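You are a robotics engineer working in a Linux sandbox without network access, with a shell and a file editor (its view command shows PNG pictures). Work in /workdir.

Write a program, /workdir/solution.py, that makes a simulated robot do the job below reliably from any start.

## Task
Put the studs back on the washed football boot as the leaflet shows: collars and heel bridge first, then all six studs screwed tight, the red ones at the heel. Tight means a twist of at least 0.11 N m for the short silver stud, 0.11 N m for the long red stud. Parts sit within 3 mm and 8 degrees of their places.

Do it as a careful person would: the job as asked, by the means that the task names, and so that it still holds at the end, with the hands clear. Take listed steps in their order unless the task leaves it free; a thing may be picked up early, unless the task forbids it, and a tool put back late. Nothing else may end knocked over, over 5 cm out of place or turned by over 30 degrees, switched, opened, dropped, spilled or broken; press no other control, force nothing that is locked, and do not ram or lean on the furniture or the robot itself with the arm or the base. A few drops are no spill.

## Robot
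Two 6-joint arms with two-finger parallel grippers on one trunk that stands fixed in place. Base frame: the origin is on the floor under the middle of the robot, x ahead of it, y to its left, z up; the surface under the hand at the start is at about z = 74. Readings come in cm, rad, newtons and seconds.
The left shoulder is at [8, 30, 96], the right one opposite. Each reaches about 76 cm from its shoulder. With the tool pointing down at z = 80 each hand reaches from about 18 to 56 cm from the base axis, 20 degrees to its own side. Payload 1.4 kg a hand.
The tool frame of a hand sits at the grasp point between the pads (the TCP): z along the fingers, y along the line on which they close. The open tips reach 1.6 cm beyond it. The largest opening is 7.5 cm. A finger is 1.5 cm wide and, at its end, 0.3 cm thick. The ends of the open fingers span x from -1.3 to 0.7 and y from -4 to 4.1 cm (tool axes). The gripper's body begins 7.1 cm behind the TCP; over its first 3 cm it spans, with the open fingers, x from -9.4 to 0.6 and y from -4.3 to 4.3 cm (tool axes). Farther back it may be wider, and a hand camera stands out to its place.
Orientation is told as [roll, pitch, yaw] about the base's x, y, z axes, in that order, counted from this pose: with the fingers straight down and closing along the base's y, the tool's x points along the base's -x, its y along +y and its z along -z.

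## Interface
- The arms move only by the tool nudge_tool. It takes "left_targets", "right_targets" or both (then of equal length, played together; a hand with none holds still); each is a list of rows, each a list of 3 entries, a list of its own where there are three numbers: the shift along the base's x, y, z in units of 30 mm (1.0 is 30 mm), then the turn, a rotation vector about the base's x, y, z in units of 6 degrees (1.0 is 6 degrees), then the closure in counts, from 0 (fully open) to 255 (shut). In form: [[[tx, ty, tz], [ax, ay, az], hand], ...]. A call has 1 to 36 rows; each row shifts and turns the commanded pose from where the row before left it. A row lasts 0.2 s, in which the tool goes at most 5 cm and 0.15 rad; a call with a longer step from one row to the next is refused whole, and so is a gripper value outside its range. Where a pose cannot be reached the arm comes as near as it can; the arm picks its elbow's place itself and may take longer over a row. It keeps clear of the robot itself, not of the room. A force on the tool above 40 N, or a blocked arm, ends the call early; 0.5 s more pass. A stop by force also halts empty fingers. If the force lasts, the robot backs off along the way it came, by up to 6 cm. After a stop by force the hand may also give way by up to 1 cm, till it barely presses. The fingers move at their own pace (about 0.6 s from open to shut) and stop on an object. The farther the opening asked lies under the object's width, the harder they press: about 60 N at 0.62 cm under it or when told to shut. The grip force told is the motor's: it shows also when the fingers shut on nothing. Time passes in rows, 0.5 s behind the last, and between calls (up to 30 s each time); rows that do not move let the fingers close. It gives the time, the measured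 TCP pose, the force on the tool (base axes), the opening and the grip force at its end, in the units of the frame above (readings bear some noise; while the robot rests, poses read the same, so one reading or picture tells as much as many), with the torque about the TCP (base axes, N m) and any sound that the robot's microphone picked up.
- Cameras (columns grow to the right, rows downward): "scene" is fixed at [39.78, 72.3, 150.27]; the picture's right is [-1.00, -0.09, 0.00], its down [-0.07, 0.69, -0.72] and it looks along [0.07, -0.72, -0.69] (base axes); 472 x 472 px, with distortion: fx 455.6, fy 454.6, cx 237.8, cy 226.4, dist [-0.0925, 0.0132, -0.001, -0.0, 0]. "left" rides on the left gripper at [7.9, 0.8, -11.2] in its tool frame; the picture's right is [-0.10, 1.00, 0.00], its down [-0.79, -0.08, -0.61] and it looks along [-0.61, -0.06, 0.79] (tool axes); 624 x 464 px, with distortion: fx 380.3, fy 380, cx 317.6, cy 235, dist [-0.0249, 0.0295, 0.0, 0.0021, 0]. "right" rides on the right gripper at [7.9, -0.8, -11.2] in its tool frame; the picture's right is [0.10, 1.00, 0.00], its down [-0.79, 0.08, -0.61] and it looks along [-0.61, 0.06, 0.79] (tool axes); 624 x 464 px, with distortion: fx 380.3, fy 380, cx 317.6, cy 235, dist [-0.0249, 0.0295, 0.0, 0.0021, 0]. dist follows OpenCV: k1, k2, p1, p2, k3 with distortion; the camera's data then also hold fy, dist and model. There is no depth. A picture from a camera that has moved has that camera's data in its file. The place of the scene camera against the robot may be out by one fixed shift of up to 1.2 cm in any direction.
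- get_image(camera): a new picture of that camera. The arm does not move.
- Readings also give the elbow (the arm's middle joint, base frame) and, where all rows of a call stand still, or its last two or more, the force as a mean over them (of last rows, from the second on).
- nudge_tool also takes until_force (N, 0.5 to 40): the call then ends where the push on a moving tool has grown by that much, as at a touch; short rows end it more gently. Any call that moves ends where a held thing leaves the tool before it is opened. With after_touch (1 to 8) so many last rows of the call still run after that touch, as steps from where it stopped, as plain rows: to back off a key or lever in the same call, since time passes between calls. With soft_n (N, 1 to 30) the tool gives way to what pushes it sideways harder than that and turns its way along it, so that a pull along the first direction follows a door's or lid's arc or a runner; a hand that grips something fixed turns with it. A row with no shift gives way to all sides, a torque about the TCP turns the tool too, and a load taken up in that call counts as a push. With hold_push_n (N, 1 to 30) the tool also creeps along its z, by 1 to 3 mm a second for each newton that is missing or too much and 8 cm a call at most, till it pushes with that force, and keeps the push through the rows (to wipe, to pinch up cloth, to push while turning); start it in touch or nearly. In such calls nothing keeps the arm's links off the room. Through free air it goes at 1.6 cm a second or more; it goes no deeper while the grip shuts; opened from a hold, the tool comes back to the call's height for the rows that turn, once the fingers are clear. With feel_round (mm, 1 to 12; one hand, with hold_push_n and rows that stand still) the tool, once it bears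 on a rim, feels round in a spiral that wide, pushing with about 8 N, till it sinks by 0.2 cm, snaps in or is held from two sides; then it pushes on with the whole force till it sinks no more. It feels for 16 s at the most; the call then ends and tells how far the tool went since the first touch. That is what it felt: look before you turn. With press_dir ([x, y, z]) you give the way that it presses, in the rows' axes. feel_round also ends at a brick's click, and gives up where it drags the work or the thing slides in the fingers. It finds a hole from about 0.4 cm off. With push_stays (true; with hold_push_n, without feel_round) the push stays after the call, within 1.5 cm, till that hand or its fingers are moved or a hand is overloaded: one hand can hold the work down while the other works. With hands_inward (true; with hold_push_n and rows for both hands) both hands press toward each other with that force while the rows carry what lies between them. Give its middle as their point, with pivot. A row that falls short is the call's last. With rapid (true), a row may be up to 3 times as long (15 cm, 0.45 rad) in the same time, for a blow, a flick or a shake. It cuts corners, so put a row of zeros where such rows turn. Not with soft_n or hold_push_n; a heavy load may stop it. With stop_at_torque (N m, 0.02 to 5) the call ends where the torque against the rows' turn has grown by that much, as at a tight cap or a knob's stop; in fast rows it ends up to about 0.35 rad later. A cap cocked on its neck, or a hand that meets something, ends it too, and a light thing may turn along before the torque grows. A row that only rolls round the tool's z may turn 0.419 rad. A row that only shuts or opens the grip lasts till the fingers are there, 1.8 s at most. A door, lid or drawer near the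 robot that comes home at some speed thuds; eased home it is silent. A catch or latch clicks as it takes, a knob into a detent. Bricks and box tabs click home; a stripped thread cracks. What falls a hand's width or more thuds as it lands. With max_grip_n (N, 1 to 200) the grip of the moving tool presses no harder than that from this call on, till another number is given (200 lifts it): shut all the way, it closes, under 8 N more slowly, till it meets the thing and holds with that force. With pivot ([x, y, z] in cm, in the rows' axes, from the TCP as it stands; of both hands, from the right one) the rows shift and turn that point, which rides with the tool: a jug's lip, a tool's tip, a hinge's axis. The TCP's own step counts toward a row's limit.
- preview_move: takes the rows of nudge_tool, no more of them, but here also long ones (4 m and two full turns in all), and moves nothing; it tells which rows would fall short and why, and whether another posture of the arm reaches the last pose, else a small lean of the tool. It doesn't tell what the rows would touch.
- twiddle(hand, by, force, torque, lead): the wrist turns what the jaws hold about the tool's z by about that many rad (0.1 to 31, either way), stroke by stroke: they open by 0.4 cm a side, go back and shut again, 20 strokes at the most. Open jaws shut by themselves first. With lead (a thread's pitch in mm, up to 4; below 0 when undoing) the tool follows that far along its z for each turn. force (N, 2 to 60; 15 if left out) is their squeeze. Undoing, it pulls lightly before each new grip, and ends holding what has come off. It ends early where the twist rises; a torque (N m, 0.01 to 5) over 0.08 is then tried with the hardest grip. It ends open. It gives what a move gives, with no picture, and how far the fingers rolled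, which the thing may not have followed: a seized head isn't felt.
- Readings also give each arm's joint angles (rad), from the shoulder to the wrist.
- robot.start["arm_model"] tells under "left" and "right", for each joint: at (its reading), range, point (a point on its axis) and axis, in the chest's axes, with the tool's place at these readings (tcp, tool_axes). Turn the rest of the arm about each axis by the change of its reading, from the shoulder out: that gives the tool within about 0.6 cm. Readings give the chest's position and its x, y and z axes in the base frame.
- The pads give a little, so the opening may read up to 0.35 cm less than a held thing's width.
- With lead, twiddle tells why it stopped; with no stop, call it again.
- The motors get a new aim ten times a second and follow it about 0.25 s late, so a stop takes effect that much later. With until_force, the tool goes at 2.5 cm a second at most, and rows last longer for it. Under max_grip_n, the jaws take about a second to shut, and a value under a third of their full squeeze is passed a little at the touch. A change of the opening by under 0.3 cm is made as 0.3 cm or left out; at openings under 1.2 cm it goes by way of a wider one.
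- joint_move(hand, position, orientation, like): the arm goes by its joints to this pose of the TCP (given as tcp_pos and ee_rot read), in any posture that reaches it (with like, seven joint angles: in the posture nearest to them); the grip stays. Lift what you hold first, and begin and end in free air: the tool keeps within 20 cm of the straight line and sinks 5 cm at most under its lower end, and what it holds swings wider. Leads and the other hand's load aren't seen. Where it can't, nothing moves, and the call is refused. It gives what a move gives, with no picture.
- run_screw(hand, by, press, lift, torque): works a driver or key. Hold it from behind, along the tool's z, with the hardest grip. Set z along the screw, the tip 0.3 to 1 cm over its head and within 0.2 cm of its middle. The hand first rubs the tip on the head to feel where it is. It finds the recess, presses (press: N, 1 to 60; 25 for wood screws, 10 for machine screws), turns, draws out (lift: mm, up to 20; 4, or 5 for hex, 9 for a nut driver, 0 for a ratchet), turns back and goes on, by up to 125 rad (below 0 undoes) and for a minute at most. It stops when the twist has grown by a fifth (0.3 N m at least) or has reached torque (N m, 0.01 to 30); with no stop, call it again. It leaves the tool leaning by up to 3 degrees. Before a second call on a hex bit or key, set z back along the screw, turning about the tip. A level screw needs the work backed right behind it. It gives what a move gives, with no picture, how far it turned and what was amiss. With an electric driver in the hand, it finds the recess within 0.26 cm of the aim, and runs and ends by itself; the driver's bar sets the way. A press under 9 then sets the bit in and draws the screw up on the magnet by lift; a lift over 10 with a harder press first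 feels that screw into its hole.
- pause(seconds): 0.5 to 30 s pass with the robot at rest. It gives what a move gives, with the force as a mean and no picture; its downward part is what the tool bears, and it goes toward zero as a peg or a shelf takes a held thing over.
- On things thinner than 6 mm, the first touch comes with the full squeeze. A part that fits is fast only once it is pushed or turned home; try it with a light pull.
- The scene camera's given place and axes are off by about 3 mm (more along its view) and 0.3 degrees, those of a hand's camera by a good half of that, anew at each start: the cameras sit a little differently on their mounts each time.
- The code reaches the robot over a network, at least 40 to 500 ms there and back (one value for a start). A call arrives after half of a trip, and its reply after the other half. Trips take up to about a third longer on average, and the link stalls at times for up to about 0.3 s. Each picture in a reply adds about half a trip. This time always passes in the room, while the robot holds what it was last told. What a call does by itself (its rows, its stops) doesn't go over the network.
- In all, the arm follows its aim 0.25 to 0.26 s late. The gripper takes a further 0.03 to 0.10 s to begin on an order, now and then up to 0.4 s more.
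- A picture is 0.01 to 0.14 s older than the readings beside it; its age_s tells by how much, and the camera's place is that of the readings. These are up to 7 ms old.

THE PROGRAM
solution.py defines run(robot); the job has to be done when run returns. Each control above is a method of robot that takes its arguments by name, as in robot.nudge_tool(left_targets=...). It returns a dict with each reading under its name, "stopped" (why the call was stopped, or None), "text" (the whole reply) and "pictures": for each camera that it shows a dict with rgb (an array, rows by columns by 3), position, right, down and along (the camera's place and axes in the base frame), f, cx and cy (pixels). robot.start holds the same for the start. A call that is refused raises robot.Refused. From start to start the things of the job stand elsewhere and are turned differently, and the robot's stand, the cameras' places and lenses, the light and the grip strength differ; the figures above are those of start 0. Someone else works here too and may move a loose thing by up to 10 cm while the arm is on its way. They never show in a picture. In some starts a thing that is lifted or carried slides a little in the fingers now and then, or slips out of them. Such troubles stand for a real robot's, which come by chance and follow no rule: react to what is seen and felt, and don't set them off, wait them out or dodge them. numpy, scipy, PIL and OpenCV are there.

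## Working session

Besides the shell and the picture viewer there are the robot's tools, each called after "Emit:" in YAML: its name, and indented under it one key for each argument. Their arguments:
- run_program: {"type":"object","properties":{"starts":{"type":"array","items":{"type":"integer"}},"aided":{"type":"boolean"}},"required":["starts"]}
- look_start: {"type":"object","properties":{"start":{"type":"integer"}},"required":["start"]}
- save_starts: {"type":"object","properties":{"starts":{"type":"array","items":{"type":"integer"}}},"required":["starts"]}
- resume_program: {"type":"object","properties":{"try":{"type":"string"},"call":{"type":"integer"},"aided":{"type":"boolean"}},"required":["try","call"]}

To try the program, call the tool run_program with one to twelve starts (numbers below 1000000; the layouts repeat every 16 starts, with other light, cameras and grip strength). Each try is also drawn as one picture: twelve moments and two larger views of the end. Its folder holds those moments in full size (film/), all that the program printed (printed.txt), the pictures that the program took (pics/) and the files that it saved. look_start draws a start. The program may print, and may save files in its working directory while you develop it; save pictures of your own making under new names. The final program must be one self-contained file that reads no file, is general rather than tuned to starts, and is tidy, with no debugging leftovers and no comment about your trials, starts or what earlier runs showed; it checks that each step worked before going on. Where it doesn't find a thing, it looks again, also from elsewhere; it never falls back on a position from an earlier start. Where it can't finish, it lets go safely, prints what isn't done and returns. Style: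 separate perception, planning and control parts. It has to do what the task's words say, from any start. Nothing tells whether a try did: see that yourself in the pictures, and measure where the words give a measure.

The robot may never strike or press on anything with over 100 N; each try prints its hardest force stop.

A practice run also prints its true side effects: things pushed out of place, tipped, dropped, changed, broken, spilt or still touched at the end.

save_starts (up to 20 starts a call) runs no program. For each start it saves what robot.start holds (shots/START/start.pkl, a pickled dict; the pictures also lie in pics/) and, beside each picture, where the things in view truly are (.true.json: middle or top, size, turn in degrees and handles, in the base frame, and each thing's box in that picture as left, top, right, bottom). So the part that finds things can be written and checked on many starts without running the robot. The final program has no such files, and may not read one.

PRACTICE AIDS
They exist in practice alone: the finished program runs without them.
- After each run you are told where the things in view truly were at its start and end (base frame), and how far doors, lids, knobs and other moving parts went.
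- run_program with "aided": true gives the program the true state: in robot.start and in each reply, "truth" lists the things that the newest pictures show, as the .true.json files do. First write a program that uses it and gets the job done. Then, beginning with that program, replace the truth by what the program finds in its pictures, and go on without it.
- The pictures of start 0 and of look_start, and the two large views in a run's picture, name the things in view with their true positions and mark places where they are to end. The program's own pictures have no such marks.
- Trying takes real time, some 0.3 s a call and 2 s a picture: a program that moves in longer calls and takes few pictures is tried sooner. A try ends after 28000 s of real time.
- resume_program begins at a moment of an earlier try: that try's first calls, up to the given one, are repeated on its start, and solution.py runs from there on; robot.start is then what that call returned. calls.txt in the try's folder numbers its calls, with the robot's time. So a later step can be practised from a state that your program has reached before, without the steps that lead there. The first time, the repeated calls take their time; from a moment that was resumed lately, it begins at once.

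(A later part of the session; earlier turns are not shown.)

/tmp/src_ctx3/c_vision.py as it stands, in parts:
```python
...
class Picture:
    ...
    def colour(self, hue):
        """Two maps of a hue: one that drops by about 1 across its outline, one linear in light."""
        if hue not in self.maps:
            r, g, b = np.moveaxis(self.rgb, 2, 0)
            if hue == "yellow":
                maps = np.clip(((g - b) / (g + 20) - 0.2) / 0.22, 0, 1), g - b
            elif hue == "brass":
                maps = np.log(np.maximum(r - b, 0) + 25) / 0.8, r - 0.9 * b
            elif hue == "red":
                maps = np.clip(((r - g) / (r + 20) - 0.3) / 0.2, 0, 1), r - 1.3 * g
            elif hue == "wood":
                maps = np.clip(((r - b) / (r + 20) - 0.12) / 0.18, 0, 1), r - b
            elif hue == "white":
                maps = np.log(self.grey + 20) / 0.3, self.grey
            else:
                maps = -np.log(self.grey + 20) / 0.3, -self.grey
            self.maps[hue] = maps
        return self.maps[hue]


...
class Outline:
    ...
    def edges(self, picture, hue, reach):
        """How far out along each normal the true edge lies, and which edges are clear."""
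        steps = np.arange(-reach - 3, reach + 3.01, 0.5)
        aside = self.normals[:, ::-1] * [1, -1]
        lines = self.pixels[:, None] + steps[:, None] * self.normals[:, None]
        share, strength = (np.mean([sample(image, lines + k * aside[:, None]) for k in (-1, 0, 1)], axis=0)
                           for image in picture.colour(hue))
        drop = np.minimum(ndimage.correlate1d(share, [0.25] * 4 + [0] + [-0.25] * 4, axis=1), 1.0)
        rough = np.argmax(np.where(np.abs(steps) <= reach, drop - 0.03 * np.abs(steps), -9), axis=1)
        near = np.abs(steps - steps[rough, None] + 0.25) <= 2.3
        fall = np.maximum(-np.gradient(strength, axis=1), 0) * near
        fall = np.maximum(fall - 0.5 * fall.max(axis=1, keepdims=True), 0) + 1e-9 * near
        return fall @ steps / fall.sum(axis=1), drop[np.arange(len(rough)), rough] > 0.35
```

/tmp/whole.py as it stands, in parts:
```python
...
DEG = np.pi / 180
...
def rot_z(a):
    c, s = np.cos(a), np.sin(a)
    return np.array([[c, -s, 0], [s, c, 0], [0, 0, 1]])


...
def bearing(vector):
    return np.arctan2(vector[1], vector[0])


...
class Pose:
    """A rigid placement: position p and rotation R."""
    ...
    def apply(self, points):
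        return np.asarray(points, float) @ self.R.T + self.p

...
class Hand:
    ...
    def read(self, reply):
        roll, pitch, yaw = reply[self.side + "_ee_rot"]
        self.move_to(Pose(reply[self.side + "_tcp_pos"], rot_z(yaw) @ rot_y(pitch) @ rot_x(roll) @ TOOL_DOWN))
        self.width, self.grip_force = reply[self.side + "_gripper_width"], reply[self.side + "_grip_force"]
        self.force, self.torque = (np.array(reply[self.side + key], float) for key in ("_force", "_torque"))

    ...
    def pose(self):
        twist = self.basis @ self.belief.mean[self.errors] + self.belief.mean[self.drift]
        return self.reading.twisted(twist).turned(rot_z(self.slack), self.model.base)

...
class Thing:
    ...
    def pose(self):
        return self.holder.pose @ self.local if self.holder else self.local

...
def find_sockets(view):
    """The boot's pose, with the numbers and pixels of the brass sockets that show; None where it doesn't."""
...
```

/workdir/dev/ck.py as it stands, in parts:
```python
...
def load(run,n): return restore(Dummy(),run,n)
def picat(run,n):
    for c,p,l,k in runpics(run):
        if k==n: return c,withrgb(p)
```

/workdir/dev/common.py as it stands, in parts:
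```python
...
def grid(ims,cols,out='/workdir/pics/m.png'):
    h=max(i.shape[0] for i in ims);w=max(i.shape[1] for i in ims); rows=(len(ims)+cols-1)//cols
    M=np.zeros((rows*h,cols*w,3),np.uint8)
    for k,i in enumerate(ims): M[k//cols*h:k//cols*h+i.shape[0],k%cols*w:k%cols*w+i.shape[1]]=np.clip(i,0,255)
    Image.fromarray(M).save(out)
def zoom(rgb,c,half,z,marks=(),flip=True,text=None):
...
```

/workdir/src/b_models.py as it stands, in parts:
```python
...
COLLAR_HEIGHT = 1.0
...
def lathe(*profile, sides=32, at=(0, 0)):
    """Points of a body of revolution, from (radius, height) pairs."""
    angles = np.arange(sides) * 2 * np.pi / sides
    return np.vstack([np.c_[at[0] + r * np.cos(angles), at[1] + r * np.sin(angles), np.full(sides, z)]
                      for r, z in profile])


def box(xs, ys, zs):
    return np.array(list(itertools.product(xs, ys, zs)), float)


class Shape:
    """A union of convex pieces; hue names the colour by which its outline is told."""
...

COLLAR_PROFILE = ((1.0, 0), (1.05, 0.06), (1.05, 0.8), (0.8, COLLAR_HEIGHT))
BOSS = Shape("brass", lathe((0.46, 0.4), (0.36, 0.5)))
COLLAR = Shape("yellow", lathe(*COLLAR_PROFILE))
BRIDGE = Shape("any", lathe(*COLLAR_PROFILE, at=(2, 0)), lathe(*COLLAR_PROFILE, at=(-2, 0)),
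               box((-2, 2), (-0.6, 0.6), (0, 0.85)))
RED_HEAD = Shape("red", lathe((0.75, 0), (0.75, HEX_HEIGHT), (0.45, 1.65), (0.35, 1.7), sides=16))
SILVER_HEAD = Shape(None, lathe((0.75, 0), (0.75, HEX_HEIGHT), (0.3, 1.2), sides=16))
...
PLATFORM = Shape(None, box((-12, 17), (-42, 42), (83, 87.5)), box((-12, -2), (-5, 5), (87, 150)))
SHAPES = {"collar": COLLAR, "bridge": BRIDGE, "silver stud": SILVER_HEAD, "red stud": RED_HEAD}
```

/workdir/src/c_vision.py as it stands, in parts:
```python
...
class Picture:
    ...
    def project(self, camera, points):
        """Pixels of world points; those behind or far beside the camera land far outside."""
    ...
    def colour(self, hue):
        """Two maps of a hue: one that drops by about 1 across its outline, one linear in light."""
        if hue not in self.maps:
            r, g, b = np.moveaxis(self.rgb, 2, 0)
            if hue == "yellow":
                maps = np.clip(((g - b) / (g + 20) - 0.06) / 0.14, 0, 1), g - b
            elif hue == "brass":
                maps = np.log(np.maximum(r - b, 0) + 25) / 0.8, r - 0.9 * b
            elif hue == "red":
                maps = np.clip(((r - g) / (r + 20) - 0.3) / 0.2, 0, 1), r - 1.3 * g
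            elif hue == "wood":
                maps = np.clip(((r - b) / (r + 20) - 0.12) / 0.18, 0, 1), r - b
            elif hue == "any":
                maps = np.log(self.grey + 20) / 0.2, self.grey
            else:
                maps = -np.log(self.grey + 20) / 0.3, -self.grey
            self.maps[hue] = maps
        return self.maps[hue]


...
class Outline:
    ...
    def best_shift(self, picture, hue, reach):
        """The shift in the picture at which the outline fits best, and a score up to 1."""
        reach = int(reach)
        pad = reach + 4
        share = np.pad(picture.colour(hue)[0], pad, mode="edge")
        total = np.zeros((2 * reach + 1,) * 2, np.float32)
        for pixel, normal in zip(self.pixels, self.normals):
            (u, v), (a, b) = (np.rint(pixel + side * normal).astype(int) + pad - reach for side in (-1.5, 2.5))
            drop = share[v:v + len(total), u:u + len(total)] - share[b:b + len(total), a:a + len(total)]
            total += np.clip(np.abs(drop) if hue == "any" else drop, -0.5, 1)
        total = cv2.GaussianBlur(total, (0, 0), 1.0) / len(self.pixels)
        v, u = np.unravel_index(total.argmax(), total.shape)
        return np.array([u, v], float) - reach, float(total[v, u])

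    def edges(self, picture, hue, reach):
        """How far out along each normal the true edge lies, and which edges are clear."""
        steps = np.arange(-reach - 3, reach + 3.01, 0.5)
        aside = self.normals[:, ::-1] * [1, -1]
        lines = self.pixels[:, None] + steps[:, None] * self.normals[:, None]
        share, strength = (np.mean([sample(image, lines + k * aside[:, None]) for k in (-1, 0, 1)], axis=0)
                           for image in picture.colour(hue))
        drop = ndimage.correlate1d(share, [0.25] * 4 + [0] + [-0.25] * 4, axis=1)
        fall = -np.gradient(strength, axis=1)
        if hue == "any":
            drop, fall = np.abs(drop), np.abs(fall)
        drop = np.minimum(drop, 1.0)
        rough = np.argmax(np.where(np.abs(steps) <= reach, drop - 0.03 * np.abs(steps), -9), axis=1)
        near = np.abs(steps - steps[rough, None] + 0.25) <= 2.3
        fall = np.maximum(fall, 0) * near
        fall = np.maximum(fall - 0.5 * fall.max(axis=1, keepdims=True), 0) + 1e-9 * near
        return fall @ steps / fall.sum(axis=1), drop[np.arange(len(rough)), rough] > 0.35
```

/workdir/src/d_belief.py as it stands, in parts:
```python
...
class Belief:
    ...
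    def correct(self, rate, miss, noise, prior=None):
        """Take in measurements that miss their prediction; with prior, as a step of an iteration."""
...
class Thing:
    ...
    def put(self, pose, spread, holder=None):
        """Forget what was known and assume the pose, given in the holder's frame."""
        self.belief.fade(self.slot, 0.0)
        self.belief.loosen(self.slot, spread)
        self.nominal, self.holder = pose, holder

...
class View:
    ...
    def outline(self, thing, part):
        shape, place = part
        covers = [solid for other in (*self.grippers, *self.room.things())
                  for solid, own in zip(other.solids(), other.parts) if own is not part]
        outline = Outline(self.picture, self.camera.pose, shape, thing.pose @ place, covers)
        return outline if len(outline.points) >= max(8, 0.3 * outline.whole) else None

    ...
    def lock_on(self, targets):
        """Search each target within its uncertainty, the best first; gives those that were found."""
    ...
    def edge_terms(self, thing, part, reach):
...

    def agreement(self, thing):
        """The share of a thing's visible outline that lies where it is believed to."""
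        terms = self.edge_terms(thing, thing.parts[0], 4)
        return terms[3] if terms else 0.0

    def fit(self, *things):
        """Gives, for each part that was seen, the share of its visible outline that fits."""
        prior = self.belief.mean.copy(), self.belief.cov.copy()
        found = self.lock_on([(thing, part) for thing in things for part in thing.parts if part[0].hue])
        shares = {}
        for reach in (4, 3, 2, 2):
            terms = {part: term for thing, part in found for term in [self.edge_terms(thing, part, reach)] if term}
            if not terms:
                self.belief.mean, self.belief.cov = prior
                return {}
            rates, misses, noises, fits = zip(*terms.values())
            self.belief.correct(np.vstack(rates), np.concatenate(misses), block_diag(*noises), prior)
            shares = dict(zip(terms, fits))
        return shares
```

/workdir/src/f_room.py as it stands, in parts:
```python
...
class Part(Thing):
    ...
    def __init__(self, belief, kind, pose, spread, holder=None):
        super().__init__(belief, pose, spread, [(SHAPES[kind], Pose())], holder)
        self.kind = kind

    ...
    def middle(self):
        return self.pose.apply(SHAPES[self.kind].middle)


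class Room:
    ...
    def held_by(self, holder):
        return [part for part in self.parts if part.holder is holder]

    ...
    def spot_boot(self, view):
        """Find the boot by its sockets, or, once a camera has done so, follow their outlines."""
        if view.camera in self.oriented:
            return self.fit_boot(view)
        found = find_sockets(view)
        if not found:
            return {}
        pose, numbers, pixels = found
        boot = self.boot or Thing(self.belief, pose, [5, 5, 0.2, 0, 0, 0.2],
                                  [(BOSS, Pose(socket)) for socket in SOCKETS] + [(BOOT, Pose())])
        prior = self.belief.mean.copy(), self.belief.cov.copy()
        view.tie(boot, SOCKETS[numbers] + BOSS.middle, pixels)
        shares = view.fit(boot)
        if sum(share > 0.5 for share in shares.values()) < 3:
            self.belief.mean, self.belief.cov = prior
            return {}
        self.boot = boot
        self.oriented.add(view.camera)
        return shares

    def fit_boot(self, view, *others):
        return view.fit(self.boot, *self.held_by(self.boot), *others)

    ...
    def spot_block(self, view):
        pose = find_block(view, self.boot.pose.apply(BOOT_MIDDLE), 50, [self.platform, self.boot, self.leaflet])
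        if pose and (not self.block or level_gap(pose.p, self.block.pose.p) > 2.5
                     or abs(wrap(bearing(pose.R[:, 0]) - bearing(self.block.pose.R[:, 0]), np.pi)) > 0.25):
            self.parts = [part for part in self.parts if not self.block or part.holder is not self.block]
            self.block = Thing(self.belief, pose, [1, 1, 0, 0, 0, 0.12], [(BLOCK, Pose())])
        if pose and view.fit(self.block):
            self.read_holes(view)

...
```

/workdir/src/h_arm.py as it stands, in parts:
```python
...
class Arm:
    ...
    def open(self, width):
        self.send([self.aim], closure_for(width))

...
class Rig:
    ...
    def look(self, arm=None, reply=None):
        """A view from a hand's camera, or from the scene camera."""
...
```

```bash
cd /workdir; cat src/i_skills.py src/j_job.py; cat dev/harness.py dev/build.sh dev/resume.sh dev/full.py dev/res.py
```

```text
# =============================================================================
# Control: going about and looking
# =============================================================================

class Scout:
    """Takes the arms, one at a time, to where they are needed, and looks for things."""

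    def __init__(self, rig):
        self.rig, self.room, self.arms = rig, rig.room, rig.arms
        self.working = None

    def lookout(self, arm, outward, reach=20, height=100, tilt=4):
        """A pose high up and close to the arm's base, turned outward from straight ahead."""
        yaw = np.sign(arm.model.base[1]) * outward * DEG
        return Pose(arm.model.base * [1, 1, 0] + reach * heading(yaw) + height * UP, tool_rotation(yaw, tilt * DEG))

    def travel(self, arm, pose, width=None):
        """Go to a pose by a clear route, with the other arm out of the way."""
        if self.working is not arm:
            self.park()
        self.working = arm
        spheres = np.vstack([hand_spheres(max(arm.hand.width, width or 0))]
                            + [load_spheres(part) for part in self.room.held_by(arm.hand)])
        route = Planner(self.room).route(arm, pose, spheres)
        if route is None:
            raise Mishap(f"no clear way for the {arm.side} arm")
        for q in route:
            arm.swing(q, closure_for(width) if width and q is route[-1] else None)

    def park(self):
        if self.working:
            self.travel(self.working, self.lookout(self.working, 55))
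        self.working = None

    def look_at(self, point, distance, arms=None, **style):
        """A view of a point from whichever hand gets the best one; None where neither does."""
        planner = Planner(self.room)
        choices = [(*planner.viewpoint(arm, point, distance, **style), arm) for arm in arms or self.arms]
        _, pose, arm = max(choices, key=lambda choice: choice[0] + 0.2 * (choice[2] is self.working and choice[0] > 0))
        if pose is None:
            return None
        self.travel(arm, pose, 7.5)
        return self.rig.look(arm)

    def overview(self):
        self.park()
        self.room.study(self.rig.look())

    def get_ready(self):
        """Find the boot, and let each hand learn its errors from it."""
        for arm in self.arms:
            self.rig.look(arm, self.rig.robot.start).fit(arm.gripper)
        self.room.study(self.rig.look(None, self.rig.robot.start))
        for arm in self.arms:
            arm.shift(9 * UP)
            arm.swing(arm.model.solve(self.lookout(arm, 55)))
        self.overview()
        for arm, outward in itertools.product(self.arms, (-25, 0, -50, 25)):
            if not self.room.boot:
                self.travel(arm, self.lookout(arm, outward, 26, 106, 18))
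                self.room.study(self.rig.look(arm))
        if not self.room.boot:
            raise Mishap("the boot is nowhere to be seen")
        for arm in reversed(self.arms):
            for turn, tilt, distance in ((0, 20, 30), (-35, 40, 24), (35, 40, 24)):
                view = self.look_at(self.room.boot.pose.apply(BOOT_MIDDLE), distance, [arm], turn=turn * DEG, tilt=tilt * DEG)
                if view:
                    view.fit(arm.gripper)
                    self.room.spot_boot(view)
                    self.room.spot_leaflet(view)

    def search(self, kind, near):
        """Look over the table, outward from a point, till a loose part of this kind shows."""
        self.overview()
        middle = self.room.boot.pose.apply(BOOT_MIDDLE)
        points = [point for point in box((27, 41, 55, 69), np.arange(-63, 64, 18), (TABLE_Z,))
                  if level_gap(point, middle) < 50]
        for point in sorted([near * [1, 1, 0] + TABLE_Z * UP, *points], key=lambda point: level_gap(point, near)):
            if self.room.loose(kind):
                return
            view = self.look_at(point, 32)
            if view:
                self.room.study(view)

    def sight(self, part, arm):
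        """Look at where a part should be; tells whether it is still there."""
        in_block = part.holder is not None
        view = self.look_at(self.room.block.pose.apply([0, 0, BLOCK_HEIGHT + 0.5]) if in_block else part.middle, 27, [arm])
        if not view:
            return True
        self.room.spot_block(view)
        if in_block and part in self.room.parts and view.fit(self.room.block):
            return True
        if part in self.room.spot_parts(view):
            view.fit(part)
            return True
        self.room.forget(part)
        return False


# =============================================================================
# Control: taking, seating and screwing
# =============================================================================

CARRY_FORCE = 35
SCREW_FORCE = 30
SCREW_OPENING = 2.9
SCREW_HEIGHT = 1.3              # of the fingers' ends above the pad
STUD_START = 1.5                # of a stud's head above the pad, before it is turned


class Fitter:
    def __init__(self, scout):
        self.scout, self.rig, self.room = scout, scout.rig, scout.room

    def glance(self, arm, part):
        """Refit a resting part from close by; tells whether it was seen."""
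        target = part.holder or part
        shares = self.rig.look(arm).fit(target, *self.room.held_by(target))
        return shares.get(target.parts[0], 0) > 0.4

    def take(self, arm, part, grip):
        tool = Planner(self.room, part).stance(arm, part.kind, part.pose, grip)[1]
        if tool is None:
            raise Mishap(f"the {part.kind} is out of reach")
        offset = tool.shifted(-part.pose.p).turned(part.pose.R.T if part.kind == "bridge" else np.eye(3), np.zeros(3))

        def over(height):
            return Pose(part.pose.p + height * UP, part.pose.R if part.kind == "bridge" else None) @ offset

        self.scout.travel(arm, over(3.5), grip.width + OPEN_BY)
        if not self.glance(arm, part):
            raise Mishap(f"the {part.kind} is not where it was")
        arm.settle(over(1.9), 0.3, 0.5)
        arm.settle(over(0.6), 0.25, 0.4)
        self.glance(arm, part)
        arm.settle(over(0))
        width = arm.shut(CARRY_FORCE)
        if abs(width - grip.width) > 0.4:
            arm.open(grip.width + OPEN_BY)
            arm.shift(4 * UP)
            raise Mishap(f"the fingers missed the {part.kind}")
        part.hand_to(arm.hand)
        place = Pose(part.local.p * [1, 0, 1] + grip.tool.inverse().p * [0, 1, 0], part.local.R)
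        level = Pose(place.p, place.R @ rot_z(bearing(place.R.T @ [0, 1, 0]) - bearing(grip.tool.R[:, 1])))
        part.put(level, [0.05, 0.02, 0.05, 0.01, 0.02, 0.01], arm.hand)
        arm.shift(2.5 * UP, step=0.6)

    def check_hold(self, arm, part):
        """Look where the hand is, whether it still holds a part, and whether that has slid."""
        if arm.hand.width < 0.8:
            raise Mishap(f"the {part.kind} has slipped out")
        view = self.rig.look(arm)
        self.room.fit_boot(view)
        if SHAPES[part.kind].hue and view.agreement(part) < 0.35:
            part.loosen([0.3, 0.02, 0.3, 0.02, 0.15, 0.02])
            view.fit(part)

    def bring(self, arm, part, goal, clearance):
        """Hold a part just above its goal, given as a function; gives the tool's pose for a shift from that goal."""
        grip = Grip(part.local.inverse(), arm.hand.width, 0)
        tool = Planner(self.room).stance(arm, part.kind, goal(), grip)[1]
        if tool is None:
            raise Mishap(f"the place for the {part.kind} is out of reach")
        turn = rot_z(bearing((goal().inverse() @ tool @ part.local).R[:, 0]))

        def over(shift):
            return (goal() @ Pose(R=turn)).shifted(shift) @ part.local.inverse()

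        self.scout.travel(arm, over((clearance + 3) * UP))
        self.check_hold(arm, part)
        arm.settle(over((clearance + 0.8) * UP), 0.2, 0.3)
        self.check_hold(arm, part)
        return over

    def press_home(self, arm, part, over, clearance):
        """Lower a part onto its goal; where it lands on a rim, wiggle it, and then try beside it."""
        for forward, left in ((0, 0), (-0.3, 0), (0.3, 0), (0, 0.25), (0, -0.25), (-0.6, 0), (0.6, 0)):
            shift = forward * arm.ahead + left * np.cross(UP, arm.ahead)
            arm.settle(over(shift + (clearance + 0.4) * UP), 0.1, 0.3)
            arm.lower(over(shift), clearance + 0.1)
            if arm.hand.pose.p[2] - over(shift).p[2] > 0.15:
                arm.wiggle(0.4)
                arm.lower(over(shift), 9)
                self.check_hold(arm, part)
            if arm.hand.pose.p[2] - over(shift).p[2] < 0.27:
                return
            arm.relax()
            arm.shift(0.8 * UP)
        raise Mishap(f"the {part.kind} does not go home")

    def let_go(self, arm, part, holder):
        arm.relax()
        part.hand_to(holder)
        arm.open(arm.hand.width + OPEN_BY)
        arm.shift(3 * UP, step=1.0)

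    def set_down(self, arm, part, spot):
        over = self.bring(arm, part, lambda: spot, 0.3)
        arm.lower(over(0 * UP), 0.3, beyond=1.0)
        self.let_go(arm, part, None)
        part.put(Pose(part.pose.p * [1, 1, 0] + spot.p * UP, spot.R), [0.3, 0.3, 0, 0, 0, 0.1 * (part.kind != "collar")])

    def seat(self, arm, part, place):
        """Put a collar or the bridge on its sockets."""
        boot = self.room.boot
        over = self.bring(arm, part, lambda: boot.pose @ place, 0.5)
        self.press_home(arm, part, over, 0.5)
        self.let_go(arm, part, boot)
        part.put(place, [0.3] * 3 + [0.02] * 3, boot)
        view = part.kind == "bridge" and self.scout.look_at(part.middle, 20, [arm], turn=-40 * DEG, tilt=25 * DEG)
        shares = self.room.fit_boot(view or self.rig.look(arm))
        miss = part.local.p - place.p
        if shares.get(part.parts[0], 0) < 0.4 or np.linalg.norm(miss) > 0.35:
            raise Mishap(f"the {part.kind} does not sit right")
        part.put(place, [0.03, 0.03, 0.02, 0, 0, 0], boot)

    def arc(self, arm, socket, tilt, yaws, height, closure=None):
        """Swing the hand round a socket's axis."""
        point = self.room.boot.pose.apply(socket) + height * UP
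        steps = np.linspace(*yaws, int(abs(yaws[1] - yaws[0]) / (7.6 * DEG)) + 2)[1:]
        arm.send([arm.hand.reading_for(pinch(point, yaw, tilt)) for yaw in steps], closure)

    def start_stud(self, arm, part, socket):
        """Set a stud into its socket and give it a first twist."""
        boot = self.room.boot
        place = Pose(socket + STUD_START * UP)
        over = self.bring(arm, part, lambda: boot.pose @ place, 0.6)
        self.press_home(arm, part, over, 0.6)
        arm.relax()
        axis, planner, aims = boot.pose.apply(socket), Planner(self.room), []
        arm.shift(-0.25 * UP)
        for k in range(1, 13):
            turn = rot_z(-5 * k * DEG)
            if planner.comfort(arm, arm.hand.pose.turned(turn, axis), SCREW_OPENING) < 0.2:
                break
            aims.append(arm.aim.turned(turn, axis + arm.hand.reading.p - arm.hand.pose.p))
        arm.send(aims)
        self.let_go(arm, part, boot)
        part.put(place, [0.03, 0.03, 0.2, 0, 0, 0], boot)

    def tighten(self, part, socket):
        """Turn a stud stroke by stroke till the jaws ride over the corners of its head."""
        boot, planner = self.room.boot, Planner(self.room, part)
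        point = boot.pose.apply(socket) + SCREW_HEIGHT * UP
        choices = [(*planner.sweep(arm, point, SCREW_OPENING), arm) for arm in self.scout.arms]
        _, tilt, first, last, arm = max(choices, key=lambda choice: choice[0] * (1.1 if choice[4] is self.scout.working else 1))
        if tilt is None:
            raise Mishap(f"the {part.kind} can't be turned")

        def at(yaw, height):
            return pinch(boot.pose.apply(socket) + height * UP, yaw, tilt)

        self.scout.travel(arm, at(last, SCREW_HEIGHT + 3.5), SCREW_OPENING)
        self.room.fit_boot(self.rig.look(arm))
        self.arc(arm, socket, tilt, (last, first), SCREW_HEIGHT + 3.5)
        self.room.fit_boot(self.rig.look(arm))
        arm.settle(at(first, SCREW_HEIGHT + 0.6), 0.2, 0.3)
        turned, height = 0.0, SCREW_HEIGHT
        for stroke in itertools.count():
            if stroke % 4 == 0:
                self.room.fit_boot(self.rig.look(arm))
            arm.settle(at(first, height), 0.2, 0.16)
            seated = arm.shut(SCREW_FORCE)
            if not 1.1 < seated < 1.6 or turned > 10 * 2 * np.pi:
                arm.open(SCREW_OPENING)
                arm.shift(3 * UP)
                raise Mishap(f"the {part.kind} does not screw in")
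            marks = np.linspace(first, last, 2 if turned < 4.5 * 2 * np.pi else int((first - last) / (20 * DEG) + 0.5) + 1)
            rides = 0
            for yaws in zip(marks, marks[1:]):
                self.arc(arm, socket, tilt, yaws, height - 0.15 * (stroke < 2))
                rides += arm.hand.width > seated + 0.08
                if rides == 2:
                    arm.open(SCREW_OPENING)
                    arm.shift(3 * UP, step=1.0)
                    part.put(Pose(socket + COLLAR_HEIGHT * UP), [0.03, 0.03, 0.05, 0, 0, 0], boot)
                    return
            turned += np.round((first - last) / (60 * DEG) + 0.01) * 60 * DEG
            arm.open(SCREW_OPENING)
            self.arc(arm, socket, tilt, (last, first), height + 0.2)

# =============================================================================
# The job
# =============================================================================

Step = namedtuple("Step", "kind socket")
STEPS = ([Step("collar", socket) for socket in (4, 2, 5, 3)] + [Step("bridge", None)]
         + [Step("silver stud", socket) for socket in (4, 2, 5, 3)] + [Step("red stud", socket) for socket in HEEL])
ATTEMPTS = 8


class Job:
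    def __init__(self, robot):
        self.rig = Rig(robot)
        self.room, self.scout = self.rig.room, Scout(self.rig)
        self.fitter = Fitter(self.scout)
        self.steps = list(STEPS)

    def choose(self, parts, goal):
        """The best next transfer of one of these parts toward the goal."""
        arms = [arm for arm in self.scout.arms if arm.camera in self.room.oriented]
        direct = [Planner(self.room, part).transfer(arms, part, part.pose, goal, 0.15) for part in parts]
        direct = [transfer for transfer in direct if transfer]
        if direct:
            return max(direct, key=lambda transfer: transfer.score + 0.1 * (transfer.arm is self.scout.working))
        for part in parts:
            transfer = Planner(self.room, part).detour(arms, part, goal)
            if transfer:
                return transfer
        raise Mishap(f"no {parts[0].kind} is within reach")

    def fetch(self, kind, place):
        """Get a part into a hand, with a grip that can bring it to its place on the boot."""
        boot = self.room.boot
        near = boot.pose.apply(BOOT_MIDDLE)
        for _ in range(8):
            if not self.room.loose(kind):
                self.scout.search(kind, near)
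            if not self.room.loose(kind):
                raise Mishap(f"no {kind} is to be seen")
            transfer = self.choose(self.room.loose(kind), boot.pose @ place)
            near = transfer.part.pose.p
            if self.scout.sight(transfer.part, transfer.arm):
                goal = boot.pose @ place
                _, arm, part, grip, target = self.choose([transfer.part], goal)
                self.fitter.take(arm, part, grip)
                if target is goal:
                    return arm, part
                self.fitter.set_down(arm, part, target)
        raise Mishap(f"no {kind} could be taken")

    def do(self, step):
        socket = np.zeros(3) if step.socket is None else SOCKETS[step.socket]
        if "stud" in step.kind:
            arm, part = self.fetch(step.kind, Pose(socket + STUD_START * UP))
            self.fitter.start_stud(arm, part, socket)
            self.fitter.tighten(part, socket)
        else:
            arm, part = self.fetch(step.kind, Pose(socket))
            self.fitter.seat(arm, part, Pose(socket))

    def work(self):
        while self.steps:
            self.do(self.steps[0])
            self.steps.pop(0)
        self.scout.park()

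# ---- development harness (not part of the final program) ----
import pickle as _pickle, traceback as _tb, sys as _sys, os as _os, time as _time
np.set_printoptions(precision=2, suppress=True, linewidth=200)
class Log:
    def __init__(s, robot):
        s.robot=robot; s.start=robot.start; s.Refused=robot.Refused; s.n=0; s.last=robot.start; s.npic=0
        s.log=[('start',{},s.strip(robot.start))]
    def strip(s,r):
        r=dict(r); r['pictures']={c:{k:v for k,v in p.items() if k!='rgb'} for c,p in (r.get('pictures') or {}).items()}; return r
    def __getattr__(s,name):
        f=getattr(s.robot,name)
        def call(**kw):
            r=f(**kw); s.log.append((name,kw,s.strip(r))); s.n+=1
            if 'left_tcp_pos' in r: s.last=r
            return r
        return call
    def note(s,name,**kw): s.log.append((name,kw,None))
    def save(s): _pickle.dump(s.log,open('log.pkl','wb'))
_R=None
def say(*a): print(_R.n if _R else '-',*a)
def show(arm,tag=''):
    h=arm.hand; e=arm.aim.twist_to(h.reading)
    say(tag,arm.side[0],'p',h.pose.p,'lag',e[:3],'F',h.force,'w',h.width)
def run(robot):
    global _R
    _R=robot=Log(robot)
    try: main(robot)
    except Exception: _tb.print_exc(file=_sys.stdout)
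    finally: robot.save(); print('END calls',robot.n,'time',robot.last['time_s'],'cpu %.0f'%_time.process_time())
_NM={'collar':'collar','bridge':'bridge','red stud':'red','silver stud':'silver'}
def truth(name,near):
    for n,kw,r in _R.log[::-1]:
        if r and r.get('truth'):
            T=[t for t in r['truth'] if name in t['name'] and level_gap(t['centre'],near)<3]
            if T: t=min(T,key=lambda t:level_gap(t['centre'],near)); return (t['centre'],t['yaw'],t['tilt'])
class _Pick(_pickle.Pickler):
    def persistent_id(s,o):
        if isinstance(o,Log): return 'robot'
        if isinstance(o,type) and globals().get(o.__name__) is o: return 'g:'+o.__name__
        return _NAMES.get(id(o))
class _Unpick(_pickle.Unpickler):
    def persistent_load(s,k): return s.robot if k=='robot' else _OBJS[k] if k in _OBJS else globals()[k[2:]]
_OBJS={'o:'+k:v for k,v in list(globals().items()) if isinstance(v,Shape)}; _OBJS.update({'a:'+k:v for k,v in ARMS.items()}); _NAMES={id(v):k for k,v in _OBJS.items()}
def checkpoint(state,tag=''):
    with open('ck_%d.pkl'%_R.n,'wb') as f: _Pick(f).dump(state)
    say('CHECKPOINT',tag,'t=%.0f'%_R.last['time_s'])
def restore(robot,run,n):
    import glob
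    with open(glob.glob('/workdir/runs/%s*/ck_%d.pkl'%(run,n))[0],'rb') as f:
        u=_Unpick(f); u.robot=robot; robot.n=n; return u.load()
def _wrap(cls,name,before=None,after=None):
    f=getattr(cls,name)
    def g(*a,**k):
        if before: before(*a,**k)
        r=f(*a,**k)
        if after: after(r,*a,**k)
        return r
    setattr(cls,name,g)
def _tool(p): return '%s y%.0f t%.0f'%(p.p,(bearing(p.R[:,1])-np.pi/2)/DEG,np.arctan2(-p.R[2,0],-p.R[2,2])/DEG)
def _draw(v,things,tag):
    im=np.clip(v.picture.rgb,0,255).astype(np.uint8).copy()
    for t in things:
        for part in t.parts:
            if part[0].hue or isinstance(t,Part):
                o=v.outline(t,part)
                if o:
                    for u in o.pixels: im[int(round(u[1])),int(round(u[0]))]=(0,255,255)
    cv2.imwrite('fit_%04d.jpg'%_R.n,im[::-1,::-1,::-1] if v.camera.holder else im[...,::-1],[cv2.IMWRITE_JPEG_QUALITY,92])
def trace(level=1):
    _wrap(Job,'do',before=lambda j,step:checkpoint(j,str(step)))
    _wrap(Job,'choose',after=lambda r,*a:say('choose %.2f'%r.score,r.arm.side,r.part.kind,r.part.pose.p,'grip',_tool(r.grip.tool),'to',r.goal.p))
    _wrap(Mishap,'__init__',before=lambda m,*a:say('MISHAP',*a))
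    _wrap(Room,'study',after=lambda r,room,v:say('study',room.boot and room.boot.pose.p,'leaf %.2f'%room.leaflet_score,room.block and room.block.pose.p,[(p.kind[:3],*np.round(p.pose.p[:2]).astype(int).tolist()) for p in room.parts if p.holder is not room.boot]))
    _wrap(Arm,'lower',after=lambda r,arm,pose,*a,**k:show(arm,'lowered %s'%(np.array([arm.ahead,np.cross(UP,arm.ahead),UP])@(arm.hand.pose.p-pose.p))))
    _wrap(Fitter,'take',after=lambda r,f,arm,part,grip:say('took',arm.hand.width,part.local.p-grip.tool.inverse().p))
    _wrap(Planner,'sweep',after=lambda r,p,arm,*a:say('sweep',arm.side,'%.2f'%r[0],r[1] and np.degrees(r[1:])))
    _wrap(Fitter,'tighten',after=lambda r,f,part,socket:say('tight',truth(_NM[part.kind],part.pose.p)))
    _wrap(Fitter,'start_stud',after=lambda r,f,arm,part,socket:say('started',truth(_NM[part.kind],part.pose.p)))
    _wrap(Fitter,'seat',after=lambda r,f,arm,part,place:say('seated',part.pose.p,truth(_NM[part.kind],part.pose.p)))
    _wrap(View,'fit',after=lambda r,v,*t:_draw(v,t,''))
    if level>1:
        _wrap(View,'fit',after=lambda r,v,*t:say(' fit',' '.join('%s%.2f'%(k[0].hue[0],x) for k,x in r.items())))
        _wrap(View,'agreement',after=lambda r,v,t:say(' agree %.2f'%r))
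        _wrap(Planner,'route',after=lambda r,p,arm,goal,s:say(' route',arm.side[0],r and len(r),_tool(goal)))
        _wrap(Arm,'shut',after=lambda r,arm,f:show(arm,' shut'))
#!/bin/bash
cd /workdir; cat src/[a-y]_*.py dev/harness.py "dev/$1" > solution.py; python -c "import ast;ast.parse(open('/workdir/solution.py').read())"
#!/bin/bash
cd /workdir; (echo "RUN,CALL='$1',$2"; cat dev/${3:-res.py}) > dev/_r.py; dev/build.sh _r.py
def main(robot):
    trace(2); job=Job(robot)
    try: job.scout.get_ready(); job.work()
    finally: checkpoint(job,'end')
def main(robot):
    trace(2); job=restore(robot,RUN,CALL)
    try: job.work()
    finally: checkpoint(job,'end')
```

```bash
cd /workdir; tail -40 runs/019_start4/printed.txt; cat dev/mfit.py dev/ck.py; python dev/mfit.py 019 3 1 250-266
```

```text
246 took 1.98 [-0.02  0.   -0.14]
246  route l 3 [34.02  5.19 78.95] y-55 t45
250  fit 
250  agree 0.27
250  fit a0.70
253  fit 
253  agree 0.50
259 lowered [0.51 0.04 0.2 ] l p [34.32  4.78 75.81] lag [ 0.51 -0.33  0.79] F [-3.3  0.9  8.2] w 1.98
262 choose 0.93 left bridge [34.94  2.18 74.  ] grip [-0.65  0.    1.89] y0 t33 to [49.54 11.67 89.74]
262  route l 1 [30.65  5.24 87.32] y-44 t10
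264  fit a0.68
264 choose 0.94 left bridge [36.18  1.51 74.  ] grip [-0.65  0.    1.89] y0 t33 to [49.5  11.7  89.77]
264  route l 1 [36.02  2.14 79.39] y-76 t33
266  fit a0.32
266 MISHAP the bridge is not where it was
266 CHECKPOINT end t=365
Traceback (most recent call last):
  File "solution.py", line 1673, in run
    try: main(robot)
         ~~~~^^^^^^^
  File "solution.py", line 1735, in main
    try: job.work()
         ~~~~~~~~^^
  File "solution.py", line 1643, in work
    self.do(self.steps[0])
    ~~~~~~~^^^^^^^^^^^^^^^
  File "solution.py", line 1701, in g
    r=f(*a,**k)
  File "solution.py", line 1638, in do
    arm, part = self.fetch(step.kind, Pose(socket))
                ~~~~~~~~~~^^^^^^^^^^^^^^^^^^^^^^^^^
  File "solution.py", line 1625, in fetch
    self.fitter.take(arm, part, grip)
    ~~~~~~~~~~~~~~~~^^^^^^^^^^^^^^^^^
  File "solution.py", line 1701, in g
    r=f(*a,**k)
  File "solution.py", line 1431, in take
    raise Mishap(f"the {part.kind} is not where it was")
<run_path>.Mishap: the bridge is not where it was
END calls 266 time 364.6 cpu 6
import sys,glob,os,numpy as np,cv2
# usage: mfit.py run cols scale n1 n2 ... | a-b
run,cols,scale=sys.argv[1],int(sys.argv[2]),float(sys.argv[3]); d=glob.glob('/workdir/runs/%s*'%run)[0]
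files=sorted(glob.glob(d+'/fit_*.jpg')); sel=[]
for a in sys.argv[4:]:
    lo,hi=(map(int,a.split('-')) if '-' in a else (int(a),int(a))); sel+=[f for f in files if lo<=int(f[-8:-4])<=hi]
ims=[]
for f in sel:
    im=cv2.imread(f)
    if os.environ.get('CROP'): x0,y0,x1,y1=map(int,os.environ['CROP'].split(',')); im=im[y0:y1,x0:x1]
    im=cv2.resize(im,None,fx=scale,fy=scale,interpolation=cv2.INTER_AREA if scale<1 else cv2.INTER_CUBIC); cv2.putText(im,str(int(f[-8:-4])),(4,18),0,.6,(0,255,255),2); ims.append(im)
h=max(i.shape[0] for i in ims);w=max(i.shape[1] for i in ims); M=np.zeros(((len(ims)+cols-1)//cols*h,cols*w,3),np.uint8)
for k,i in enumerate(ims): M[k//cols*h:k//cols*h+i.shape[0],k%cols*w:k%cols*w+i.shape[1]]=i
cv2.imwrite('/workdir/pics/m.png',M)
from common import *
exec(open('/workdir/dev/harness.py').read())
class Dummy: n=0
def load(run,n): return restore(Dummy(),run,n)
def picat(run,n):
    for c,p,l,k in runpics(run):
        if k==n: return c,withrgb(p)
```

View /workdir/pics/m.png

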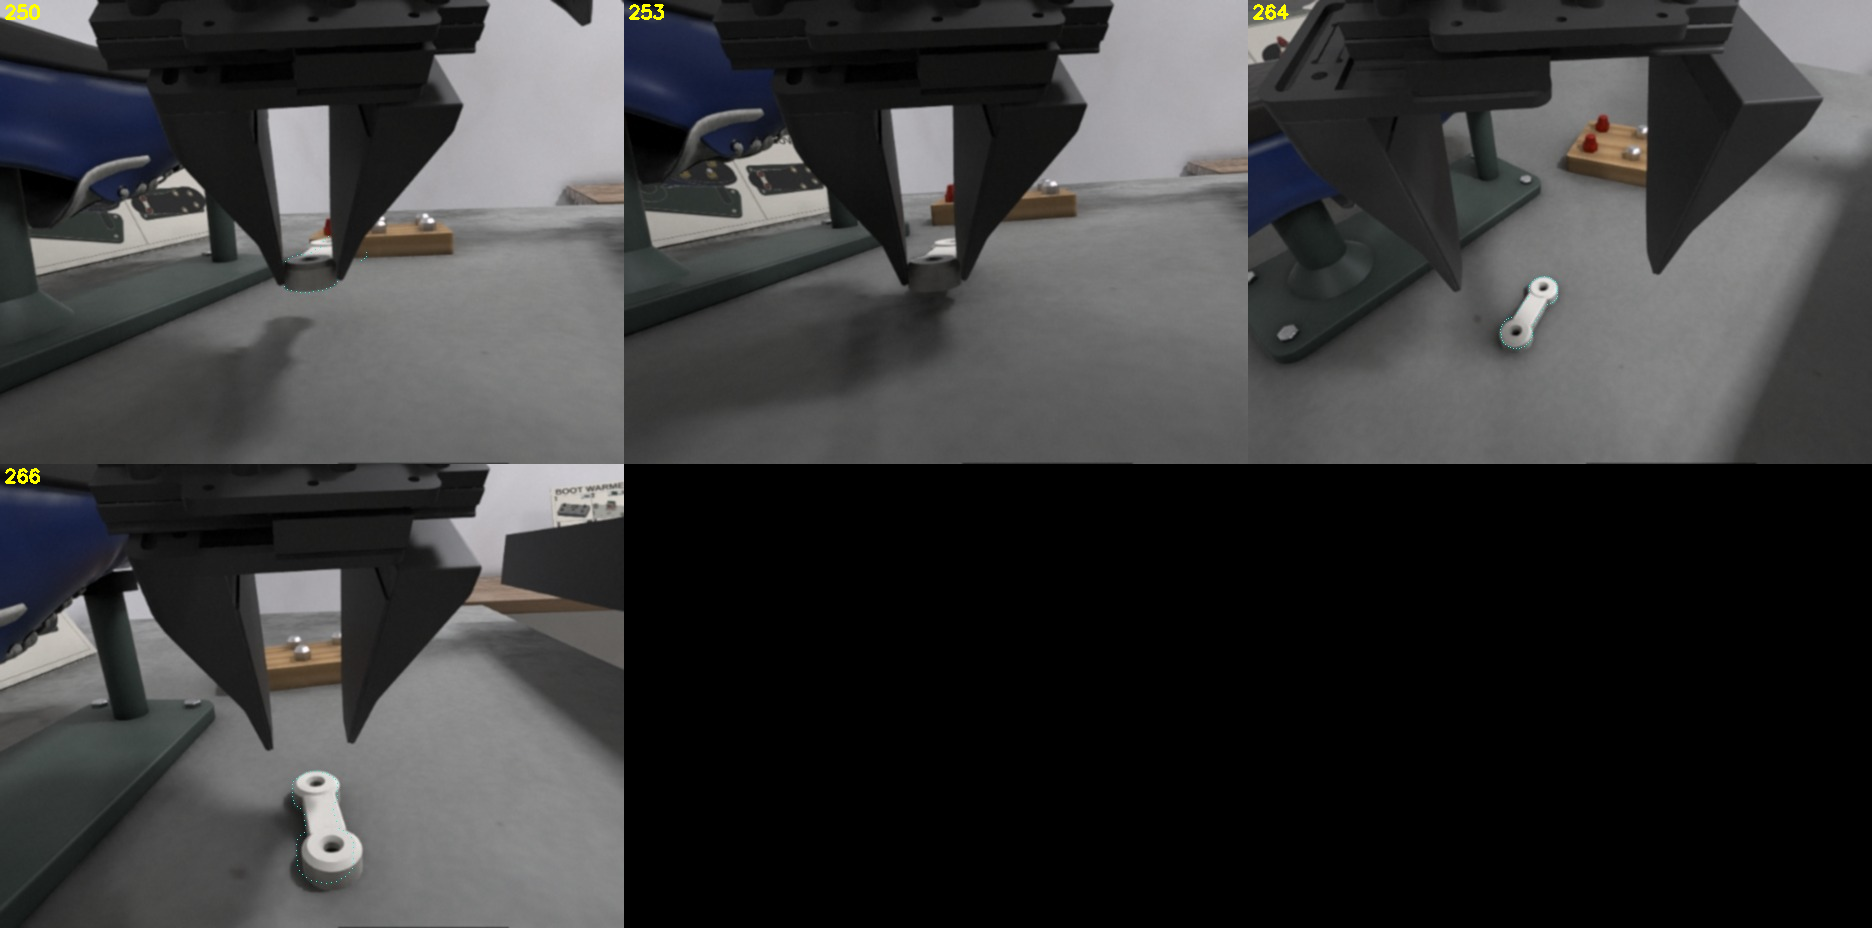

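```bash
cd /workdir; cp -r src /tmp/src_ctx4; cat dev/common.py; ls dev; python - <<'E'
import re
p='src/b_models.py'; s=open(p).read()
s=s.replace('''COLLAR_PROFILE = ((1.0, 0), (1.05, 0.06), (1.05, 0.8), (0.8, COLLAR_HEIGHT))
''','')
s=s.replace('''COLLAR = Shape("yellow", lathe(*COLLAR_PROFILE))
BRIDGE = Shape("any", lathe(*COLLAR_PROFILE, at=(2, 0)), lathe(*COLLAR_PROFILE, at=(-2, 0)),
               box((-2, 2), (-0.6, 0.6), (0, 0.85)))
''','''COLLAR = Shape("yellow", lathe((1.0, 0), (1.05, 0.06), (1.05, 0.8), (0.8, COLLAR_HEIGHT)))
RING_TOP = Shape("white", lathe((1.05, 0.8), (0.8, COLLAR_HEIGHT)))
BRIDGE = Shape("white", *[lathe((1.0, 0), (1.05, 0.06), (1.05, 0.72), at=(x, 0)) for x in (2, -2)],
               box((-2, 2), (-0.6, 0.6), (0, 0.85)))
''')
s=s.replace('''SHAPES = {"collar": COLLAR, "bridge": BRIDGE, "silver stud": SILVER_HEAD, "red stud": RED_HEAD}''',
'''SHAPES = {"collar": [(COLLAR, Pose())], "silver stud": [(SILVER_HEAD, Pose())], "red stud": [(RED_HEAD, Pose())],
          "bridge": [(BRIDGE, Pose()), (RING_TOP, Pose([2, 0, 0])), (RING_TOP, Pose([-2, 0, 0]))]}''')
open(p,'w').write(s)
p='src/c_vision.py'; s=open(p).read()
s=s.replace('''hue == "any":
                maps = np.log(self.grey + 20) / 0.2, self.grey''','''hue == "white":
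                maps = np.log(self.grey + 20) / 0.25, self.grey''')
s=s.replace('''np.clip(np.abs(drop) if hue == "any" else drop, -0.5, 1)''','''np.clip(drop, -0.5, 1)''')
s=s.replace('''        drop = ndimage.correlate1d(share, [0.25] * 4 + [0] + [-0.25] * 4, axis=1)
        fall = -np.gradient(strength, axis=1)
        if hue == "any":
            drop, fall = np.abs(drop), np.abs(fall)
        drop = np.minimum(drop, 1.0)
''','''        drop = np.minimum(ndimage.correlate1d(share, [0.25] * 4 + [0] + [-0.25] * 4, axis=1), 1.0)
        fall = -np.gradient(strength, axis=1)
''')
open(p,'w').write(s)
p='src/f_room.py'; s=open(p).read()
s=s.replace('''[(SHAPES[kind], Pose())], holder)''','''[(shape, place) for shape, place in SHAPES[kind]], holder)''')
s=s.replace('''return self.pose.apply(SHAPES[self.kind].middle)''','''return self.pose.apply(self.parts[0][0].middle)''')
open(p,'w').write(s)
E
```

```text
import sys,pickle,glob,time,json,os
from PIL import Image
import numpy as np
np.set_printoptions(precision=2,suppress=True,linewidth=170)
SRC='\n'.join(open(f).read() for f in sorted(glob.glob('/workdir/src/[a-y]_*.py')))
open('/tmp/whole.py','w').write(SRC)
exec(compile(SRC,'/tmp/whole.py','exec'))
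def reading_pose(r,side):
    a=r[side+'_ee_rot']; return Pose(r[side+'_tcp_pos'],rot_z(a[2])@rot_y(a[1])@rot_x(a[0])@TOOL_DOWN)
def start(st): return pickle.load(open(f'/workdir/shots/{st}/start.pkl','rb'))
def logpics(run):
    log=pickle.load(open(glob.glob(f'/workdir/runs/{run}*/log.pkl')[0],'rb')); out=[]; last=None;n=-1
    for name,kw,r in log:
        if r is not None: n+=1
        if r and 'left_tcp_pos' in r: last=r
        if name=='get_image': out.append((kw['camera'],r['pictures'][kw['camera']],last,n))
    return out
def grid(ims,cols,out='/workdir/pics/m.png'):
    h=max(i.shape[0] for i in ims);w=max(i.shape[1] for i in ims); rows=(len(ims)+cols-1)//cols
    M=np.zeros((rows*h,cols*w,3),np.uint8)
    for k,i in enumerate(ims): M[k//cols*h:k//cols*h+i.shape[0],k%cols*w:k%cols*w+i.shape[1]]=np.clip(i,0,255)
    Image.fromarray(M).save(out)
def zoom(rgb,c,half,z,marks=(),flip=True,text=None):
    u0=np.round(c).astype(int)-half
    im=cv2.getRectSubPix(np.ascontiguousarray(rgb),(2*half,2*half),tuple(map(float,u0+half-.5)))
    im=cv2.resize(im,None,fx=z,fy=z,interpolation=cv2.INTER_CUBIC)
    for U,col in marks:
        for u in np.reshape(U,(-1,2)):
            if np.abs(u).max()<5000: cv2.circle(im,tuple(np.round((u-u0+.5)*z-.5).astype(int)),1,col,-1)
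    im=np.ascontiguousarray(im[::-1,::-1] if flip else im)
    if text: cv2.putText(im,text,(2,12),cv2.FONT_HERSHEY_SIMPLEX,.45,(0,255,255),1)
    return im
def plot(series,w=300,h=260,title=''):
    im=np.full((h,w,3),255,np.uint8); S=[(np.arange(len(s[0])),s[0]) if len(s)==1 else s for s in series]
    X=np.concatenate([s[0] for s in S]);Y=np.concatenate([s[1] for s in S]); x0,x1,y0,y1=X.min(),X.max()+1e-9,Y.min(),Y.max()+1e-9
    f=lambda x,y:(int(35+(x-x0)/(x1-x0)*(w-45)),int(h-20-(y-y0)/(y1-y0)*(h-40)))
    for v in np.linspace(y0,y1,5): cv2.line(im,f(x0,v),f(x1,v),(220,220,220)); cv2.putText(im,'%.3g'%v,(0,f(x0,v)[1]),0,.33,(0,0,0))
    for v in np.linspace(x0,x1,5): cv2.line(im,f(v,y0),f(v,y1),(220,220,220)); cv2.putText(im,'%.3g'%v,(f(v,y0)[0]-10,h-5),0,.33,(0,0,0))
    for (x,y),c in zip(S,[(220,0,0),(0,150,0),(0,0,255),(200,150,0),(180,0,200),(0,170,200)]*3):
        p=np.array([f(a,b) for a,b in zip(x,y)]); cv2.polylines(im,[p],False,c,1,cv2.LINE_AA)
        for u in p: cv2.circle(im,tuple(u),2,c,-1)
    cv2.putText(im,title,(40,12),0,.4,(0,0,0)); return im
def loadlog(run):
    d=glob.glob(f'/workdir/runs/{run}*')[0]; return d,pickle.load(open(d+'/log.pkl','rb'))
def runpics(run):
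    d,log=loadlog(run); files=sorted(glob.glob(d+'/pics/*.png'),key=lambda f:int(os.path.basename(f).split('_')[0])); files=[f for f in files if not os.path.basename(f).startswith('000')]
    out=[];n=-1;k=0
    for name,kw,r in log:
        if r is not None: n+=1
        if r and 'left_tcp_pos' in r: last=r
        if name=='get_image':
            out.append((kw['camera'],dict(r['pictures'][kw['camera']],file=files[k]),last,n)); k+=1
    return out
def withrgb(p): return dict(p,rgb=np.array(Image.open(p['file']).convert('RGB')))
_r.py
ba1.py
ba2.py
base0.py
build.sh
ck.py
common.py
full.py
geo.py
harness.py
kin.py
lib1.py
mfit.py
mont.py
replay.py
res.py
resume.sh
sock0.py
steps.py
t1.py
t10.py
t11.py
t12.py
t13.py
t14.py
t15.py
t16.py
t17.py
t18.py
t19.py
t2.py
t3.py
t4.py
t5.py
t6.py
t7.py
t8.py
t9.py
tips.py
tips2.py
x1.py
x2.py
x3.py
x4.py
x5.py
x6.py
x7.py
```

```bash
cd /workdir; python - <<'E'
p='src/d_belief.py'; s=open(p).read()
a=s.index('    def agreement(self, thing):')
s=s[:a]+'''    def agreement(self, thing):
        """The share of a thing's visible outline that lies where it is believed to."""
        terms = [self.edge_terms(thing, part, 4) for part in thing.parts]
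        return max(term[3] if term else 0.0 for term in terms)

    def fit(self, *things):
        """Gives, for each thing, the shares of its parts' visible outlines that fit."""
        prior = self.belief.mean.copy(), self.belief.cov.copy()
        found = self.lock_on([(thing, part) for thing in things for part in thing.parts if part[0].hue])
        for reach, least in ((4, 0), (3, 0), (2, 0.25), (2, 0.35)):
            terms = [(thing, *term) for thing, part in found for term in [self.edge_terms(thing, part, reach)]
                     if term and term[3] >= least]
            if not terms:
                self.belief.mean, self.belief.cov = prior
                break
            _, rates, misses, noises, _ = zip(*terms)
            self.belief.correct(np.vstack(rates), np.concatenate(misses), block_diag(*noises), prior)
        return {thing: [term[4] for term in terms if term[0] is thing] for thing in things}
'''
open(p,'w').write(s)
p='src/f_room.py'; s=open(p).read()
s=s.replace('''        if view.camera in self.oriented:
            return self.fit_boot(view)
        found = find_sockets(view)
        if not found:
            return {}
''','''        if view.camera in self.oriented:
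            self.fit_boot(view)
            return
        found = find_sockets(view)
        if not found:
            return
''')
s=s.replace('''        shares = view.fit(boot)
        if sum(share > 0.5 for share in shares.values()) < 3:
            self.belief.mean, self.belief.cov = prior
            return {}
        self.boot = boot
        self.oriented.add(view.camera)
        return shares
''','''        if sum(share > 0.5 for share in view.fit(boot)[boot]) < 3:
            self.belief.mean, self.belief.cov = prior
        else:
            self.boot = boot
            self.oriented.add(view.camera)
''')
s=s.replace("if pose and view.fit(self.block):","if pose and view.fit(self.block)[self.block]:")
open(p,'w').write(s)
p='src/i_skills.py'; s=open(p).read()
s=s.replace("and view.fit(self.room.block):","and view.fit(self.room.block)[self.room.block]:")
s=s.replace('''        shares = self.rig.look(arm).fit(target, *self.room.held_by(target))
        return shares.get(target.parts[0], 0) > 0.4''','''        return bool(self.rig.look(arm).fit(target, *self.room.held_by(target))[target])''')
s=s.replace("if SHAPES[part.kind].hue and view","if part.parts[0][0].hue and view")
s=s.replace("if shares.get(part.parts[0], 0) < 0.4 or","if not shares[part] or")
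open(p,'w').write(s)
p='dev/harness.py'; s=open(p).read()
s=s.replace('''' '.join('%s%.2f'%(k[0].hue[0],x) for k,x in r.items())''','''' | '.join(' '.join('%s%.2f'%(getattr(k,'kind',k.parts[0][0].hue)[:2],x) for x in xs) for k,xs in r.items() if xs)''')
open(p,'w').write(s)
E
cat > dev/t20.py <<'E'
from ck import *
job=load('019',266); rig=job.rig; room=job.room; arm=rig.arms[0]
part=[p for p in room.parts if p.kind=='bridge'][0]
part.parts=[(a,b) for a,b in SHAPES['bridge']]
ims=[]
for dx in [(0,0,0),(0.5,0.3,0.1),(-0.5,0.3,-0.1),(0.3,-0.6,0.15)]:
    part.put(Pose([36.18+dx[0],1.51+dx[1],74],rot_z(dx[2])@part.pose.R),[.6,.6,0,0,0,.15])
    c,p=picat('019',266)
    v=rig.look(arm,{'pictures':{'left':p}})
    print(v.fit(part)[part],part.pose.p,bearing(part.pose.R[:,0])/DEG)
    marks=[(o.pixels,(0,255,255)) for pt in part.parts for o in [v.outline(part,pt)] if o]
    ims.append(zoom(v.picture.rgb,v.picture.project(v.camera.pose,part.middle)[0],75,3,marks))
grid(ims,4)
E
cd dev; python t20.py
```

```text
Traceback (most recent call last):
  File "/workdir/dev/t20.py", line 8, in <module>
    c,p=picat('019',266)
    ^^^
TypeError: cannot unpack non-iterable NoneType object
```

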